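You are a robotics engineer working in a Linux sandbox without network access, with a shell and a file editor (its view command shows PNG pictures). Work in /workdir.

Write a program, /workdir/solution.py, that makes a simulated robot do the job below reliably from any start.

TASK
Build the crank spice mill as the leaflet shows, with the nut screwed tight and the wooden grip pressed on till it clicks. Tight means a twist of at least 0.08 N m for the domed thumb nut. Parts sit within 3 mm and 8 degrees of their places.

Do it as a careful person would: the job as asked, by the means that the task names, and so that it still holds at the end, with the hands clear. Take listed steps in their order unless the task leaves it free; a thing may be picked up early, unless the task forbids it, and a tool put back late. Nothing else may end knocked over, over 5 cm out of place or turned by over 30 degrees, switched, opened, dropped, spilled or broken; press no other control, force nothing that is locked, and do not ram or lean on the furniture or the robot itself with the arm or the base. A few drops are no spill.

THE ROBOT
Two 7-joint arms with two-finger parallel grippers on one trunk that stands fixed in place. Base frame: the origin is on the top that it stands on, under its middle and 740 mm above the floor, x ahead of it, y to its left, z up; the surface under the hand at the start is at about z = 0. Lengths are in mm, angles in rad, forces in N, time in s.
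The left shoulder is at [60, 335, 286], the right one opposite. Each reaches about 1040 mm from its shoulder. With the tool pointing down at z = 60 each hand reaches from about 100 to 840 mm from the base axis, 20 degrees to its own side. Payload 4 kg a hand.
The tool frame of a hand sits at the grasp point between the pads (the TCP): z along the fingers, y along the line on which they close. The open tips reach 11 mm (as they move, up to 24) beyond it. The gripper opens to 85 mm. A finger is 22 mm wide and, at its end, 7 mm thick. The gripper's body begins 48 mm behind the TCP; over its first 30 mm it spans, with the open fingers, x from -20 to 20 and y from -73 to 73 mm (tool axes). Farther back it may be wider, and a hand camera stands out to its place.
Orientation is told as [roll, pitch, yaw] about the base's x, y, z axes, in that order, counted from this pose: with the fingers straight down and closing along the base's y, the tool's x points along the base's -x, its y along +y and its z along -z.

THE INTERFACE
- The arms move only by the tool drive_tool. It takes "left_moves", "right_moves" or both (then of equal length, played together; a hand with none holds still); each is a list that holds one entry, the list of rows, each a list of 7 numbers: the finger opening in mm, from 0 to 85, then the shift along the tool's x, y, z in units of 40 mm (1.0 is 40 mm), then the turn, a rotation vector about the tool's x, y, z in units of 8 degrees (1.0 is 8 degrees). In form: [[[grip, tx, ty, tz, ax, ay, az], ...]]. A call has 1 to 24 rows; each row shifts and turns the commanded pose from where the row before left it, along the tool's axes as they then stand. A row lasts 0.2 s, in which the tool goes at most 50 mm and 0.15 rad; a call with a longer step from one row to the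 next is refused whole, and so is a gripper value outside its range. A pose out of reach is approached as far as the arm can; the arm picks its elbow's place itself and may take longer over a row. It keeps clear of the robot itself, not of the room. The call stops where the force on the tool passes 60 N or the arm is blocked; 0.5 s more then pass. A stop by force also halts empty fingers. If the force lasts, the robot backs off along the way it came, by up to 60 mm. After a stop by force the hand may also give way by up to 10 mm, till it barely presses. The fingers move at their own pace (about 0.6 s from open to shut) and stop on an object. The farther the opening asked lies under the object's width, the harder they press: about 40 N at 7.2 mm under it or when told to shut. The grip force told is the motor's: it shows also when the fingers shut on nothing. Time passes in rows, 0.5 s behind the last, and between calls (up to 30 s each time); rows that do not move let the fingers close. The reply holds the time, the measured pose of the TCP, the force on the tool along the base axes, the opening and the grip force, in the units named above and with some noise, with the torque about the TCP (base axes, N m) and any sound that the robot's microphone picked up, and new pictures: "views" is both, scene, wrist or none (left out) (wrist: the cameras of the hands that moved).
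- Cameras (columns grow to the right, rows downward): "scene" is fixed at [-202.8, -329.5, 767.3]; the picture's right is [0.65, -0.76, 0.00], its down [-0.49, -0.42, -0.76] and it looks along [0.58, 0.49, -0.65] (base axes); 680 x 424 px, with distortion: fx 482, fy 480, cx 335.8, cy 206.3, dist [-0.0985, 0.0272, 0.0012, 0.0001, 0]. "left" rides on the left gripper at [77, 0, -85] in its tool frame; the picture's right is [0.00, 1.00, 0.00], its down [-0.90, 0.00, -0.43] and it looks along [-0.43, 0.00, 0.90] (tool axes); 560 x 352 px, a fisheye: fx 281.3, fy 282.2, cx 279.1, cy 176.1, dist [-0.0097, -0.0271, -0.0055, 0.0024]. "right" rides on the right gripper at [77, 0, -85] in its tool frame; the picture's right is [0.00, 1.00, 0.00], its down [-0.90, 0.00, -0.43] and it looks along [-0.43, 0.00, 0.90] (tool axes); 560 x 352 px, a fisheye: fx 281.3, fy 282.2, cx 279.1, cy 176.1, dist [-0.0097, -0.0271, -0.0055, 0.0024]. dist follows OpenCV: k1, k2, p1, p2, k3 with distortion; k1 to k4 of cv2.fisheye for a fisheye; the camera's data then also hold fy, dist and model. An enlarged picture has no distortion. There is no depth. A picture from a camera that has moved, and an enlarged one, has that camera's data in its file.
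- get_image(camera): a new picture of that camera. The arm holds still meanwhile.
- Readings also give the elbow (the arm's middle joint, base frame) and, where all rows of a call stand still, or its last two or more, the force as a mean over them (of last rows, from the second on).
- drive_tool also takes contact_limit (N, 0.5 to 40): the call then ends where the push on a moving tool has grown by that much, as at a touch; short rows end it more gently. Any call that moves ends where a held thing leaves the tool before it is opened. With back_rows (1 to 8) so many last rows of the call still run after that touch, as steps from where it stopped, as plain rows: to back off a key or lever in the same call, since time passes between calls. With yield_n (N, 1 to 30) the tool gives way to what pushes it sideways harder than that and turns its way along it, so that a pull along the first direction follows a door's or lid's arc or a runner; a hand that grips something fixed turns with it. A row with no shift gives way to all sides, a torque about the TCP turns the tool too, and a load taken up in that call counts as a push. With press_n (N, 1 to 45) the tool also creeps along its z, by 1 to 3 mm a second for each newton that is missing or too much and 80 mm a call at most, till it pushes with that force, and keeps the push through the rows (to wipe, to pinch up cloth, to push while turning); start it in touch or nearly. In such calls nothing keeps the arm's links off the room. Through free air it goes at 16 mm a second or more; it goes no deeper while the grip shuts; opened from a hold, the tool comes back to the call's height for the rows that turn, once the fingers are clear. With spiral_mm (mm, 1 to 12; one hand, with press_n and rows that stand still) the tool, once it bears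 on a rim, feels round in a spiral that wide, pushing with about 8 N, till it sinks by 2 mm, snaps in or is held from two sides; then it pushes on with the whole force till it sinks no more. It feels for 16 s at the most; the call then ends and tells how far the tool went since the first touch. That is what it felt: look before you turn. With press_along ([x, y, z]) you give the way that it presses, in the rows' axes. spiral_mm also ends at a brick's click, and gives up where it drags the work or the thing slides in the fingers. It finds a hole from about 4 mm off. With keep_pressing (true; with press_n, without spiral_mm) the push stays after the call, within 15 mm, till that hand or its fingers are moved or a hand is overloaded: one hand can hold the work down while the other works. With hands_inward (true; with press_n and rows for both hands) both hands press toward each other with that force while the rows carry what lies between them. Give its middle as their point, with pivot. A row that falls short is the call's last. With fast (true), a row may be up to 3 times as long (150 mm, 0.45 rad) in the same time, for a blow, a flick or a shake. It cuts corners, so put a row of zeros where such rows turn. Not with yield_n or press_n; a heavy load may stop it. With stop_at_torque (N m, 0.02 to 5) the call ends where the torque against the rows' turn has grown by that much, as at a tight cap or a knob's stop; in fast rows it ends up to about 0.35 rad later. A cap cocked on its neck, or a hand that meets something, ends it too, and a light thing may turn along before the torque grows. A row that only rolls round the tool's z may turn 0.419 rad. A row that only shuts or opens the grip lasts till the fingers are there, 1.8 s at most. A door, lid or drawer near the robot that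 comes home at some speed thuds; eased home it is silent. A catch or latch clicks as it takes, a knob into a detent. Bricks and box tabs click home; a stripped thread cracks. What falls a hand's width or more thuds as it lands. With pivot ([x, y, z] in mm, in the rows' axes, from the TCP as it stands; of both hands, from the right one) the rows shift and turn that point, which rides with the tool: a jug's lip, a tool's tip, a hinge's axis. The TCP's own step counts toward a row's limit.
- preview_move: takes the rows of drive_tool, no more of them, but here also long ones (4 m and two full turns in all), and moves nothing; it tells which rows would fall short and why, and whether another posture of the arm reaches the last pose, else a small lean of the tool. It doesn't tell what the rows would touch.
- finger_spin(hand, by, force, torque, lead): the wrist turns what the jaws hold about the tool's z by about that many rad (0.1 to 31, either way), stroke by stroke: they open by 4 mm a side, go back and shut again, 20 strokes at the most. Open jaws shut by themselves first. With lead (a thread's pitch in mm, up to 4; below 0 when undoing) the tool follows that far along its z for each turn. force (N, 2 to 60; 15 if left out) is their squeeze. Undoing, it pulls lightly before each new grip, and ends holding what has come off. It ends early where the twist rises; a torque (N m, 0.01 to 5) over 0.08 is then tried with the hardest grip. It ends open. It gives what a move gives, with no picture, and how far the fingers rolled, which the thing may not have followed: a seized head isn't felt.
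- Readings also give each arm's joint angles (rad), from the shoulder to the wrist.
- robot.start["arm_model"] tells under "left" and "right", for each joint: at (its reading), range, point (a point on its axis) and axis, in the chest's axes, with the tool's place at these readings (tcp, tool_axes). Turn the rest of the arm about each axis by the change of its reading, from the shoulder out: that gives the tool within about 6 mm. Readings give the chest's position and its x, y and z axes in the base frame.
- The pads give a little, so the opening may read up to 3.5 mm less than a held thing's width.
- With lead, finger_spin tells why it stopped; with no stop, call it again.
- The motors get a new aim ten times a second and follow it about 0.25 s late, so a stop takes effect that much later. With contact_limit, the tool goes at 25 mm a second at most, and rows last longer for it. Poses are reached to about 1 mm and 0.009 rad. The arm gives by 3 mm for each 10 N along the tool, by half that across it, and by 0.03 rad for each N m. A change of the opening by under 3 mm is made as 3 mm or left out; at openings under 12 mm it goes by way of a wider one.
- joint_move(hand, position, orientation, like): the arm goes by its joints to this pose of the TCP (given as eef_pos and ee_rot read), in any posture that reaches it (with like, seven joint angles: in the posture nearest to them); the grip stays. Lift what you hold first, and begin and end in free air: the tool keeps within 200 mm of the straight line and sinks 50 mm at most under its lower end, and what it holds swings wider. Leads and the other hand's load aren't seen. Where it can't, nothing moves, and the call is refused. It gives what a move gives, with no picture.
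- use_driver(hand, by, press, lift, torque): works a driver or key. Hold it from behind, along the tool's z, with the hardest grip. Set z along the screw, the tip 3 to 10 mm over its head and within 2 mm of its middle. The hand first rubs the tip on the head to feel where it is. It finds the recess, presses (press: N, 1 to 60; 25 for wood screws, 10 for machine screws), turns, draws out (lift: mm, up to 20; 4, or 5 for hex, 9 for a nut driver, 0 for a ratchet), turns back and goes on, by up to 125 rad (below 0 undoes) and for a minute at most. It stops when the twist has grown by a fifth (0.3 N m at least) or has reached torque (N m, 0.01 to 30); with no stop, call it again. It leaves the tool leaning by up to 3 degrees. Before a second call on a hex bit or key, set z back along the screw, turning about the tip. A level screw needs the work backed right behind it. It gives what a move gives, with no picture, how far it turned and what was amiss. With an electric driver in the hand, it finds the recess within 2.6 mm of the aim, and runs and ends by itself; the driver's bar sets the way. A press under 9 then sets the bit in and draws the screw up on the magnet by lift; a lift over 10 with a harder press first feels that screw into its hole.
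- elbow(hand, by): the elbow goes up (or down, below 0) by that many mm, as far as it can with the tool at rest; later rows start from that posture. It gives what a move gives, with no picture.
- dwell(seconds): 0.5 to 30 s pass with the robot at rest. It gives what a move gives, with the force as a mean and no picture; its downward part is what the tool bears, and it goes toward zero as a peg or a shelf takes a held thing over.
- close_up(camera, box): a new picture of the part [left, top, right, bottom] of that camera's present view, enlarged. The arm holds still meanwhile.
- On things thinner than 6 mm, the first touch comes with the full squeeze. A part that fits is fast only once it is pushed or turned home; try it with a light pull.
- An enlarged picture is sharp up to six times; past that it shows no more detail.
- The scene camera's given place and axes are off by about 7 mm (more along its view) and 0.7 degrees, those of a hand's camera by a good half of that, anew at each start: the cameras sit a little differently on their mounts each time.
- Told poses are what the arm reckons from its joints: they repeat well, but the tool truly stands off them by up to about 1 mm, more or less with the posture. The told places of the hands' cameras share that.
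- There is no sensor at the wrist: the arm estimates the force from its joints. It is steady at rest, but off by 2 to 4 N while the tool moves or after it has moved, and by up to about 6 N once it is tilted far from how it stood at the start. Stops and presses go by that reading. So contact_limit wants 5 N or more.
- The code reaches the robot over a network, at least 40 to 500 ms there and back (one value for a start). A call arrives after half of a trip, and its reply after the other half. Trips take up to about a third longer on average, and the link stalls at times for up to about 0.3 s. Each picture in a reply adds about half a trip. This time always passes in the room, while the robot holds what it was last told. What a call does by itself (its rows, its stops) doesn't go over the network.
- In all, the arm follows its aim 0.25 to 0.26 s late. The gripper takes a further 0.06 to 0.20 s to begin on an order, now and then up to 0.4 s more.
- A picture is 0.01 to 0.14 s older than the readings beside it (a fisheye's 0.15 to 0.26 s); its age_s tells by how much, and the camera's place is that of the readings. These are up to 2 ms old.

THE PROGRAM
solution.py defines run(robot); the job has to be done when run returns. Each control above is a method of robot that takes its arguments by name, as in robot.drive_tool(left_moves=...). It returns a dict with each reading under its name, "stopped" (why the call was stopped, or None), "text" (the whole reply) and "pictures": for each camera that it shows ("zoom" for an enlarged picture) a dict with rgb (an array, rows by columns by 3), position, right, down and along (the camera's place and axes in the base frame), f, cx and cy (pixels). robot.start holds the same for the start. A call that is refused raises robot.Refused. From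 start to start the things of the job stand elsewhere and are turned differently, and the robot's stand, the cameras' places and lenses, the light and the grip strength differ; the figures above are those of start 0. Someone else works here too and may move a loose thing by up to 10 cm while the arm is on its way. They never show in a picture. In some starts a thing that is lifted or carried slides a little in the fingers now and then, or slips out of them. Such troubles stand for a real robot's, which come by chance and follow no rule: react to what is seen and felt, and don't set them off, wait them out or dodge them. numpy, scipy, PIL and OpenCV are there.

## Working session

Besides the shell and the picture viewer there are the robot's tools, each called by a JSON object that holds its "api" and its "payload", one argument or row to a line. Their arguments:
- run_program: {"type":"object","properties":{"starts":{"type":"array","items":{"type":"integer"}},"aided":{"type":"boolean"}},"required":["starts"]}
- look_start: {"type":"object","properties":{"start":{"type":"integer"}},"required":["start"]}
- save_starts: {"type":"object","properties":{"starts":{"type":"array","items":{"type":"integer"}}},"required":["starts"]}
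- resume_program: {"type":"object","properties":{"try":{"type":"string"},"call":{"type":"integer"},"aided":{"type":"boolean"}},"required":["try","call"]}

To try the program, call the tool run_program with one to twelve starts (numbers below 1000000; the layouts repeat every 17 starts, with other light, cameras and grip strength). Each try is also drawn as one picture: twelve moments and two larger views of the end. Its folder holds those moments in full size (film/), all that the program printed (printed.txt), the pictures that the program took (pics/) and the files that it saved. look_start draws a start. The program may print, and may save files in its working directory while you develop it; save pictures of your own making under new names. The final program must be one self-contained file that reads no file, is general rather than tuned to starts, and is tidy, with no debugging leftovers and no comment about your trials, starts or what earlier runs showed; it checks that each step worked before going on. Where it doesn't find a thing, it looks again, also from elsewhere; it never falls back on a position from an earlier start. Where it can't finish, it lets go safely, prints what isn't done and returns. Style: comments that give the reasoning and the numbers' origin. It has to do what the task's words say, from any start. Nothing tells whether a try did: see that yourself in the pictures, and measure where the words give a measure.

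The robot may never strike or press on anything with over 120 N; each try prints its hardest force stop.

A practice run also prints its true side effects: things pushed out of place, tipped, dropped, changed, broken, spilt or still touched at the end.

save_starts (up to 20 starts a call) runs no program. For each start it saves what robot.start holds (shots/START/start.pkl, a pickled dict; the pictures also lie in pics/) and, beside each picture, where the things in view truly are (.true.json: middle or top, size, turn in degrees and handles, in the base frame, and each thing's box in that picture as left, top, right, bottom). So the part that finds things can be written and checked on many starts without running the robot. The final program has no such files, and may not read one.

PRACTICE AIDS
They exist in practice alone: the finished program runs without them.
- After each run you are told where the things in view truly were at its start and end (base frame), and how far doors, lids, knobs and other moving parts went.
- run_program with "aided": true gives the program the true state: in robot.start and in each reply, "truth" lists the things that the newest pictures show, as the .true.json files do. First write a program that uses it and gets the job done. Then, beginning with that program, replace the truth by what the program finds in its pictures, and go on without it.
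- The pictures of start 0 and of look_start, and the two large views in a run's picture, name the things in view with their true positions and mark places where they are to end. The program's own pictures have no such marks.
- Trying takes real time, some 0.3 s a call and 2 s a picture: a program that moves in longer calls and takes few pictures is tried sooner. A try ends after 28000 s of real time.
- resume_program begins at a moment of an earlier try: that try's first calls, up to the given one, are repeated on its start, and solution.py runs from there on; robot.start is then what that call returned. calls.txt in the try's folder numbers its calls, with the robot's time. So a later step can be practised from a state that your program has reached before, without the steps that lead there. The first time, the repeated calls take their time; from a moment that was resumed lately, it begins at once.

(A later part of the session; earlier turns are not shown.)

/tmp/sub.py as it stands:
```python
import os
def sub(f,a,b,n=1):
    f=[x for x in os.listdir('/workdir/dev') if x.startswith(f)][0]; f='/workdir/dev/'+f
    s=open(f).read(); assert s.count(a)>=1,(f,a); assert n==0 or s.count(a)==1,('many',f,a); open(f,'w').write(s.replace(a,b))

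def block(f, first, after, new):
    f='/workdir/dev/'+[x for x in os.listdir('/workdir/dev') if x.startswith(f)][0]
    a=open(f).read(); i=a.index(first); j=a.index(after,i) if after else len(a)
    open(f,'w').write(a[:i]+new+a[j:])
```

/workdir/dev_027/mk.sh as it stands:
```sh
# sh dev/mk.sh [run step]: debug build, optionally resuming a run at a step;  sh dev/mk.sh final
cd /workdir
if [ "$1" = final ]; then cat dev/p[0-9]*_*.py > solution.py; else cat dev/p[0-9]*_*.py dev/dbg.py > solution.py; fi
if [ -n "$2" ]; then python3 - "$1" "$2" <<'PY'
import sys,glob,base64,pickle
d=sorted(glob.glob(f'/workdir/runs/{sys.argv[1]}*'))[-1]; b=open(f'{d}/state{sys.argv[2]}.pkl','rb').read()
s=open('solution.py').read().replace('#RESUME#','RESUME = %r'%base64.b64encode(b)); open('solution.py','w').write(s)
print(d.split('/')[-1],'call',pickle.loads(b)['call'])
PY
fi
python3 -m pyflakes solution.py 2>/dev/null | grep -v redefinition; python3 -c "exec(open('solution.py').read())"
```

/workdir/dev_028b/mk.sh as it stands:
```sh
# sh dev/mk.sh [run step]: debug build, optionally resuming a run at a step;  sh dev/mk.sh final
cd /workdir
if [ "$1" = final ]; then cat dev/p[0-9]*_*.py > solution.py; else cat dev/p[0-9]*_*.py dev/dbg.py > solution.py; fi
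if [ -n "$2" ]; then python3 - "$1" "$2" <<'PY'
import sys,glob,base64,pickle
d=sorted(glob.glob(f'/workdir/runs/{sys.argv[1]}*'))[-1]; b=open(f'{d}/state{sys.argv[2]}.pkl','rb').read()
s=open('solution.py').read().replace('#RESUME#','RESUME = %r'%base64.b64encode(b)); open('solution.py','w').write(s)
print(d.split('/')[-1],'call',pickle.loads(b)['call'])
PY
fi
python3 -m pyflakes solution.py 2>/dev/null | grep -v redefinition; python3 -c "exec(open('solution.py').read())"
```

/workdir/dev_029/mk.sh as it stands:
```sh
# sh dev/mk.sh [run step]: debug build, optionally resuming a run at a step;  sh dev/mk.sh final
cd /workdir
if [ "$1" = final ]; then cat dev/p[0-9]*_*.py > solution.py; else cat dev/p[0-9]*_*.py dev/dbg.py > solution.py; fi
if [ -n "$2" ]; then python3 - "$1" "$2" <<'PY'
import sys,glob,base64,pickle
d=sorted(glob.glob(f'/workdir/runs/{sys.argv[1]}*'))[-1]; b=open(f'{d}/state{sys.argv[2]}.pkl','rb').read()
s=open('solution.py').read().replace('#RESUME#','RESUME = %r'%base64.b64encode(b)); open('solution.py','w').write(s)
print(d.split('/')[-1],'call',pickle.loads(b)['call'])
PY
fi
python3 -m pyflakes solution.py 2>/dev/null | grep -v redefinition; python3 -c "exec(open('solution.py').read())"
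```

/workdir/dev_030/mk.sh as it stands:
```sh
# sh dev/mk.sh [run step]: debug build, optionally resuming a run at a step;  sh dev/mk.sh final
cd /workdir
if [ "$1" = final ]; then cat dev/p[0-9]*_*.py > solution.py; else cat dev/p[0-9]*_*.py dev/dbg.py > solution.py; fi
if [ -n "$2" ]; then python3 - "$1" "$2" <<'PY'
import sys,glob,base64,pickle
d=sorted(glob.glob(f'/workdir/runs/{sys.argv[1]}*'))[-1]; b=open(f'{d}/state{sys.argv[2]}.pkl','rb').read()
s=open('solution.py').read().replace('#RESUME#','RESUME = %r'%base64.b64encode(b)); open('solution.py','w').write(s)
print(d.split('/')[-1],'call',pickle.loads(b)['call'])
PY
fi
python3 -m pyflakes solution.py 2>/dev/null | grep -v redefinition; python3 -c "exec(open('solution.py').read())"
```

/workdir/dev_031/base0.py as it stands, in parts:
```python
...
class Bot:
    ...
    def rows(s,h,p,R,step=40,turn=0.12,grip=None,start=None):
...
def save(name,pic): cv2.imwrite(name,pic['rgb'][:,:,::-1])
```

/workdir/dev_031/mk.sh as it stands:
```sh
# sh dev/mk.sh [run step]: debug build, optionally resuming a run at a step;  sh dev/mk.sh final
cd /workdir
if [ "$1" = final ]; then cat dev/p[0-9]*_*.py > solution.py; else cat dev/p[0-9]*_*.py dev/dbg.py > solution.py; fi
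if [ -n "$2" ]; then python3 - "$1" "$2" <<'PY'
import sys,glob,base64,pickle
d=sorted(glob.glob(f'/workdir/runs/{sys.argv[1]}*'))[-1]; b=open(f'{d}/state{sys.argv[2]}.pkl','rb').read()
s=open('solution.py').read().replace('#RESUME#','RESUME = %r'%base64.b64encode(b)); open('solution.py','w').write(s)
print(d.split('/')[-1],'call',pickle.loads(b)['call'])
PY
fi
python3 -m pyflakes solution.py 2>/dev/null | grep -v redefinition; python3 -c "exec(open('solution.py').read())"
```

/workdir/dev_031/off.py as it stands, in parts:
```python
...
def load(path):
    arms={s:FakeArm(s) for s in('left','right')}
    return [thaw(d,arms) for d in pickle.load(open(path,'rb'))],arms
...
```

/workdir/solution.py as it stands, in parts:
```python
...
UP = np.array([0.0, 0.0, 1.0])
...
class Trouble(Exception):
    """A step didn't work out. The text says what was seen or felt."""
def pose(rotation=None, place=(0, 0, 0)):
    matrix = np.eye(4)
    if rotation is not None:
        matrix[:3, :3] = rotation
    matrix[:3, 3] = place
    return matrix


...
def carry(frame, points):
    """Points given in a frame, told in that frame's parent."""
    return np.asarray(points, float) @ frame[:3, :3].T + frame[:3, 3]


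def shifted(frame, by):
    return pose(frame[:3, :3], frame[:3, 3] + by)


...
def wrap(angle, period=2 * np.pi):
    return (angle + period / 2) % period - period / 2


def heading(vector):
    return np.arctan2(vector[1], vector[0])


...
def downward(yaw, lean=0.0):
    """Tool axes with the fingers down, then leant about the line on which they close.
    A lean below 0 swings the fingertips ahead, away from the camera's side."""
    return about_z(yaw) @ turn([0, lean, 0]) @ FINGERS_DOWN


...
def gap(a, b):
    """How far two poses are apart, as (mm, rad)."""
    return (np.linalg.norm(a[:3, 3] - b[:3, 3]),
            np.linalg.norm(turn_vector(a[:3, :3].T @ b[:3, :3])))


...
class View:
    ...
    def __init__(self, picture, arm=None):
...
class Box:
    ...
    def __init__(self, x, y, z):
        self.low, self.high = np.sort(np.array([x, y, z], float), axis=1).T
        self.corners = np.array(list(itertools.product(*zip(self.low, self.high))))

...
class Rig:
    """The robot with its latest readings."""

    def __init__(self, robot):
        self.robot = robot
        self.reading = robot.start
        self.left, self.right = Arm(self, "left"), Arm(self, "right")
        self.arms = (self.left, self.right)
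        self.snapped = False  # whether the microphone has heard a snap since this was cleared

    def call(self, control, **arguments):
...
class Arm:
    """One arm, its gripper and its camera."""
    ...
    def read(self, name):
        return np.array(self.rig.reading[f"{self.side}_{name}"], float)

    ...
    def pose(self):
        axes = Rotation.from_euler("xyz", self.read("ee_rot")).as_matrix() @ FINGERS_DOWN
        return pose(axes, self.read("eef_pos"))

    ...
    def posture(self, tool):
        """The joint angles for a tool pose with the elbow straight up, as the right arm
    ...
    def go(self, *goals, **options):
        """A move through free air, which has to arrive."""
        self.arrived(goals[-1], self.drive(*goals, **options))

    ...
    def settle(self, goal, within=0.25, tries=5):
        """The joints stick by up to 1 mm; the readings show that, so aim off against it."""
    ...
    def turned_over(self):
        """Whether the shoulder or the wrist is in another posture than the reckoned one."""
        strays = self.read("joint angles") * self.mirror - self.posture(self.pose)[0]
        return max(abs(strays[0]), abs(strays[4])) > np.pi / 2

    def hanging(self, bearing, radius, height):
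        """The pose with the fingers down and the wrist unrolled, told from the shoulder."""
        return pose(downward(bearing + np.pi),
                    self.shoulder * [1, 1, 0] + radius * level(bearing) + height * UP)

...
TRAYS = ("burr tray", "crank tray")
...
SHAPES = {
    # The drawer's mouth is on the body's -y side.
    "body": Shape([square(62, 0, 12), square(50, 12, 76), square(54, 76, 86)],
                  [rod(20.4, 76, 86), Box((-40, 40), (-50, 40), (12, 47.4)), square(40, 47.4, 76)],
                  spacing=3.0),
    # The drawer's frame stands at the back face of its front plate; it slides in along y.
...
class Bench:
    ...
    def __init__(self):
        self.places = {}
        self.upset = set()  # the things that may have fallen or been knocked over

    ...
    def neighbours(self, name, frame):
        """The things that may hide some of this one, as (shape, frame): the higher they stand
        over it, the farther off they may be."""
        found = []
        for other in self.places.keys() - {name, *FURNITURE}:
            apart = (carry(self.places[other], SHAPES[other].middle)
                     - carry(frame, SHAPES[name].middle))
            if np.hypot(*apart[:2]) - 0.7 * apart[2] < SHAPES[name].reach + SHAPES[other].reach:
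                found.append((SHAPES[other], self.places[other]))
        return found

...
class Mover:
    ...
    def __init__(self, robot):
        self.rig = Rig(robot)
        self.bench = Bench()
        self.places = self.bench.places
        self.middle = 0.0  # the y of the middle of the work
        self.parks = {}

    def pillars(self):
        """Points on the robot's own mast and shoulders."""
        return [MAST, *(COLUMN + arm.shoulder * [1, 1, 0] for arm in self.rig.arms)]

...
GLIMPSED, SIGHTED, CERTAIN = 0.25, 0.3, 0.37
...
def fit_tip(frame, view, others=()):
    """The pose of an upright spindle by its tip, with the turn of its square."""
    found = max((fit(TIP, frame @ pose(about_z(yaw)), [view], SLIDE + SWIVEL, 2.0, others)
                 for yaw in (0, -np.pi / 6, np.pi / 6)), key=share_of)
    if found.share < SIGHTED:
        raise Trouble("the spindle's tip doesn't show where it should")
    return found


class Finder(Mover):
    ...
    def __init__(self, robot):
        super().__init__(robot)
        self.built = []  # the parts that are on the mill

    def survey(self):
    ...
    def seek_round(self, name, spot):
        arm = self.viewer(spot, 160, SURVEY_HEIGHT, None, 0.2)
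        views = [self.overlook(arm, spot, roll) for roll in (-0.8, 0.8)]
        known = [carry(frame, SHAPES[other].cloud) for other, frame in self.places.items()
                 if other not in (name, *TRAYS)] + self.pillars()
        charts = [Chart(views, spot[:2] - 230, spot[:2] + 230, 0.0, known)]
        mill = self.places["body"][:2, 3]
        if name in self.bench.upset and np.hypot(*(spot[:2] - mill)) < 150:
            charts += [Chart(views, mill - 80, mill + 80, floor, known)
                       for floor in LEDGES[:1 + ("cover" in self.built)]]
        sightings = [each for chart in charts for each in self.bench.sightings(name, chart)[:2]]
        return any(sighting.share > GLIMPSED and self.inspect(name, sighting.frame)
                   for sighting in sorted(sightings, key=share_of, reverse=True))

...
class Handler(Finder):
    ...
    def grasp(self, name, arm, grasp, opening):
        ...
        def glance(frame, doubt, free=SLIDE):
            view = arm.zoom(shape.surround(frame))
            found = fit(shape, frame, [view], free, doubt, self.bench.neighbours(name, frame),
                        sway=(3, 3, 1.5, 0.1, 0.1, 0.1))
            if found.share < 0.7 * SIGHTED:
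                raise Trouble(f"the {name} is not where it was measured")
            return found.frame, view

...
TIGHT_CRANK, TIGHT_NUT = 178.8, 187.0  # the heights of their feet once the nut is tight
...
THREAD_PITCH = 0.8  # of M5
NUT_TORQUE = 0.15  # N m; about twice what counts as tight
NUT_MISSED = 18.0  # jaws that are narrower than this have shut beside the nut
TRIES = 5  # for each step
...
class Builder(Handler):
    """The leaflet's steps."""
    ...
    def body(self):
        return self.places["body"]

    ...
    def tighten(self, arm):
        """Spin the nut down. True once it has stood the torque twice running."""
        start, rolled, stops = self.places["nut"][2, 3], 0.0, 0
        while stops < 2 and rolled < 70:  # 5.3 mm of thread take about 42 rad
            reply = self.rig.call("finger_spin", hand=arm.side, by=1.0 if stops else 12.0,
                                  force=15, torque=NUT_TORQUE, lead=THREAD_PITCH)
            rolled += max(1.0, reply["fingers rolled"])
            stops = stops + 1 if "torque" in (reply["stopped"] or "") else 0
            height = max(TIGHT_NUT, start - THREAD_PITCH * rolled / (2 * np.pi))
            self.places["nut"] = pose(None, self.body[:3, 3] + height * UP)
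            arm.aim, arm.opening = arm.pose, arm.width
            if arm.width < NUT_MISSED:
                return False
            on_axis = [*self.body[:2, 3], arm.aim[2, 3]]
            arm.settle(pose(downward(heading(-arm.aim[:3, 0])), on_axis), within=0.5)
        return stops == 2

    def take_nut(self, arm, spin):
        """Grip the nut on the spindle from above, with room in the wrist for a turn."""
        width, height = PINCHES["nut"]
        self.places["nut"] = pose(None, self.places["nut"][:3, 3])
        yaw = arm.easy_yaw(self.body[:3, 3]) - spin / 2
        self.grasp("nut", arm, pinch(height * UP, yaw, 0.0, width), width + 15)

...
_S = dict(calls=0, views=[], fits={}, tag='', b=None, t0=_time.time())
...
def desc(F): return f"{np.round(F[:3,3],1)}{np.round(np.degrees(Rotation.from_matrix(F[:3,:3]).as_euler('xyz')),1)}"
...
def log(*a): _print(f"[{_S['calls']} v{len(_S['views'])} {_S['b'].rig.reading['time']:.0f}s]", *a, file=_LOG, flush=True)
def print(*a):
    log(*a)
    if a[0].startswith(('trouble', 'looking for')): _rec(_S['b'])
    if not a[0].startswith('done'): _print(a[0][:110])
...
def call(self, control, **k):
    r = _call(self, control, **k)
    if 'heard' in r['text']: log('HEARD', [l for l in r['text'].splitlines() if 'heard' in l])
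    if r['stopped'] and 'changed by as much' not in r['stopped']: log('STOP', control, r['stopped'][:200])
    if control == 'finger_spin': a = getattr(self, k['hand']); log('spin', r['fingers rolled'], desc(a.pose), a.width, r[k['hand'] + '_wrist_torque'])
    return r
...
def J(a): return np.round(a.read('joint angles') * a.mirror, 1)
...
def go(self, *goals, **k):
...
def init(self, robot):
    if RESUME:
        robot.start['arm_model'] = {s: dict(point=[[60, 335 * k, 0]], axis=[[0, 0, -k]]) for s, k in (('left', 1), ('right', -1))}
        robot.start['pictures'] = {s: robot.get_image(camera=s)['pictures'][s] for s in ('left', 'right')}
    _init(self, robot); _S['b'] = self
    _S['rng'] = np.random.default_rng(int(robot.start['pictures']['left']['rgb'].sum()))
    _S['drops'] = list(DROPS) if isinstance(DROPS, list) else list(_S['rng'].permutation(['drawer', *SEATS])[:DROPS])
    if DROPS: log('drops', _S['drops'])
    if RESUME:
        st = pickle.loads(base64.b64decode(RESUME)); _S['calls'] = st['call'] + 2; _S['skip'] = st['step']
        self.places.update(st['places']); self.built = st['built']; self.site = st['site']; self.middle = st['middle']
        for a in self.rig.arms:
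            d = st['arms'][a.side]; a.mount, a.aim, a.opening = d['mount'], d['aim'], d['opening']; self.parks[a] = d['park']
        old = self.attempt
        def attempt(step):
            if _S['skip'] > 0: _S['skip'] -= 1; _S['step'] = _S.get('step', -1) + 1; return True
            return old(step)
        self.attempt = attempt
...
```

```bash
cd /workdir; cat > /tmp/e6.py <<'E'
exec(open('/tmp/sub.py').read())
# --- built parts go along with a candidate pose of the body
sub('p8', '''        self.upset = set()''', '''        self.built = []  # the parts that are on the mill
        self.upset = set()''')
sub('p8', '''            apart = (carry(self.places[other], SHAPES[other].middle)
                     - carry(frame, SHAPES[name].middle))
            if np.hypot(*apart[:2]) - 0.7 * apart[2] < SHAPES[name].reach + SHAPES[other].reach:
                found.append((SHAPES[other], self.places[other]))
''', '''            place = self.places[other]
            if name == "body" and other in self.built:  # these are wherever the body is
                place = shifted(place, (frame - self.places[name])[:3, 3])
            apart = carry(place, SHAPES[other].middle) - carry(frame, SHAPES[name].middle)
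            if np.hypot(*apart[:2]) - 0.7 * apart[2] < SHAPES[name].reach + SHAPES[other].reach:
                found.append((SHAPES[other], place))
''')
sub('p9b', '''    def __init__(self, robot):
        super().__init__(robot)
        self.built = []  # the parts that are on the mill

''', '')
sub('p9a', '''        self.places = self.bench.places
''', '''        self.places, self.built = self.bench.places, self.bench.built
''')
sub('p9b', '''        known = [carry(frame, SHAPES[other].cloud) for other, frame in self.places.items()
                 if other not in (name, *TRAYS)] + self.pillars()
''', '''        left_out = (name, *TRAYS, *self.built * (name == "body"))
        known = [carry(frame, SHAPES[other].cloud) for other, frame in self.places.items()
                 if other not in left_out] + self.pillars()
''')
sub('p9d', '''        if found.share < 0.7 * SIGHTED:
            raise Trouble("the body doesn't''', '''        if found.share < SIGHTED:
            raise Trouble("the body doesn't''')
sub('dbg', "self.built = st['built']", "self.built.extend(st['built'])")
# --- postures
sub('p6', '''        """Whether the shoulder or the wrist is in another posture than the reckoned one."""
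        strays = self.read("joint angles") * self.mirror - self.posture(self.pose)[0]
        return max(abs(strays[0]), abs(strays[4])) > np.pi / 2
''', '''        """Whether the shoulder or the wrist is in another posture than the reckoned one."""
        strays = np.abs(self.read("joint angles") * self.mirror - self.posture(self.pose)[0])
        return strays[[0, 2, 4]].max() > np.pi / 2 or strays[6] > np.pi
''')
sub('p6', '''    def hanging(self''', '''    def roll_to(self, roll):
        """The poses that turn a hanging hand about its own line till the wrist has this roll."""
        told = self.read("joint angles")[6] * self.mirror[6]
        spin = roll - told - wrap(self.posture(self.aim)[0][6] - told)
        return [pose(downward(heading(-self.aim[:3, 0]) + angle), self.aim[:3, 3])
                for angle in np.linspace(0, spin, int(abs(spin) / 0.13) + 2)]

    def hanging(self''')
block('p9d', '''        """Spin the nut down.''', '''    def take_nut''', '''        """Spin the nut down. True once it has stood the torque twice running. Left to itself,
        finger_spin may make strokes that swing the elbow out and drag the light mill about; so
        each call is one short stroke, and the open hand is set back on the axis after it."""
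        start, rolled, stops = self.places["nut"][2, 3], 0.0, 0
        while stops < 2 and rolled < 70:  # 5.3 mm of thread take about 42 rad
            reply = self.rig.call("finger_spin", hand=arm.side, by=STROKE, force=15,
                                  torque=NUT_TORQUE, lead=THREAD_PITCH)
            rolled += max(1.0, reply["fingers rolled"])
            stops = stops + 1 if "torque" in (reply["stopped"] or "") else 0
            height = max(TIGHT_NUT, start - THREAD_PITCH * rolled / (2 * np.pi))
            self.places["nut"] = pose(None, self.body[:3, 3] + height * UP)
            arm.aim, arm.opening = arm.pose, arm.width
            if arm.width < NUT_MISSED:
                return False
            back = [pose(tool[:3, :3], [*self.body[:2, 3], tool[2, 3]])
                    for tool in arm.roll_to(STROKE / 2)]
            arm.go(*back, rest=1)
            arm.settle(back[-1], within=0.6, tries=3)
        return stops == 2

''')
sub('p9d', '''NUT_MISSED = ''', '''STROKE = 2.0  # rad; well within the wrist's range
NUT_MISSED = ''')
sub('dbg', "log('spin', r['fingers rolled'], desc(a.pose), a.width, r[k['hand'] + '_wrist_torque'])", "log('spin', r['fingers rolled'], r.get('strokes'), desc(a.pose), a.width, J(a))")
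E
python3 /tmp/e6.py; sh dev/mk.sh 035_start90 7; cat >> solution.py <<'E'
_o_init = Builder.__init__
def _i2(self, robot):
    _o_init(self, robot); log('resumed', desc(self.body))
Builder.__init__ = _i2
_c2 = Rig.call
def call2(self, control, **k):
    r = _c2(self, control, **k)
    if _S['calls'] < 462 and control == 'drive_tool':
        side = 'left' if 'left_moves' in k else 'right'; a = getattr(self, side); rows = np.array(k[side + '_moves'][0])
        log('CALL', side, len(rows), 'maxturn', np.abs(rows[:, 4:]).max().round(2), desc(a.pose), J(a), a.read('force'), a.read('wrist_torque'), a.read('elbow'), ' | '.join(l for l in r['text'].splitlines() if not l.startswith(('left_', 'right_', 'chest', 'time')))[:300])
    return r
Rig.call = call2
_a2 = Arm.arrived
def arr2(self, goal, stopped):
    if gap(self.pose, goal)[0] > 13:
        from PIL import Image
        for c in ('scene', 'left', 'right'): Image.fromarray(self.rig.robot.get_image(camera=c)['pictures'][c]['rgb']).save(f"short{_S['calls']}{c}.png")
    return _a2(self, goal, stopped)
Arm.arrived = arr2
E
python3 - <<'E'
import pickle,numpy as np
st=pickle.load(open('/workdir/runs/035_start90/state7.pkl','rb')); print(st['call'], st['places']['body'][:3,3])
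E
python3 -c "exec(open('/workdir/solution.py').read())"
```

```text
035_start90 call 436
436 [3.81165650e+02 2.14693041e+02 3.55271368e-14]
```

{"api": "resume_program", "payload": {
  "try": "035_start90",
  "call": 436,
  "aided": true
}}

```text
start 90: the program ran to its end; ended at 1742 s after 390 calls; force stops 0; side effects: none; picture: runs/036_start90/film.png
truly, at the start (base frame, mm): mill body middle [291.0, 194.0, 43.0], turned -159.0 degrees; grounds drawer middle [196.0, 380.0, 24.0], turned -90.0 degrees; ring burr middle [4.0, 473.0, 15.0], turned 4.0 degrees; burr spindle middle [376.0, 380.0, 78.0], turned -90.0 degrees; brass hopper middle [306.0, 480.0, 29.0], turned -90.0 degrees; hopper cover middle [196.0, -5.0, 17.0], turned -90.0 degrees; spacer collar middle [301.0, 20.0, 10.0], turned -90.0 degrees; setting ring middle [301.0, -35.0, 9.0], turned -90.0 degrees; crank arm middle [233.0, 80.0, 14.0], turned 178.0 degrees; domed thumb nut middle [301.0, -93.0, 14.0], turned -90.0 degrees; crank grip middle [108.0, 6.0, 17.0], turned 131.0 degrees; crank tray middle [276.0, -35.0, 7.0], turned -90.0 degrees; leaflet middle [542.0, 194.0, 133.0], turned -91.0 degrees; burr tray middle [276.0, 430.0, 8.0], turned -90.0 degrees
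truly, at the end (base frame, mm): mill body middle [372.0, 157.0, 43.0], turned -86.0 degrees; grounds drawer middle [352.0, 155.0, 32.0], turned -86.0 degrees; burr spindle middle [372.0, 157.0, 125.0], turned 5.0 degrees; brass hopper middle [372.0, 156.0, 111.0], turned 2.0 degrees; hopper cover middle [373.0, 157.0, 143.0], turned 15.0 degrees; spacer collar middle [372.0, 157.0, 162.0], turned 16.0 degrees; setting ring middle [372.0, 157.0, 174.0], turned 38.0 degrees; crank arm middle [375.0, 117.0, 187.0], turned -85.0 degrees; domed thumb nut middle [372.0, 156.0, 197.0], turned 24.0 degrees; crank grip middle [379.0, 77.0, 194.0], turned 142.0 degrees; burr tray middle [276.0, 430.0, 8.0], turned -90.0 degrees; crank tray middle [276.0, -35.0, 7.0], turned -90.0 degrees
trouble: the left hand fell 25 mm and 0.12 rad short (no reason given)
trouble: the left hand fell 39 mm and 0.12 rad short (no reason given)
the body is not where it was
the mill is built
```

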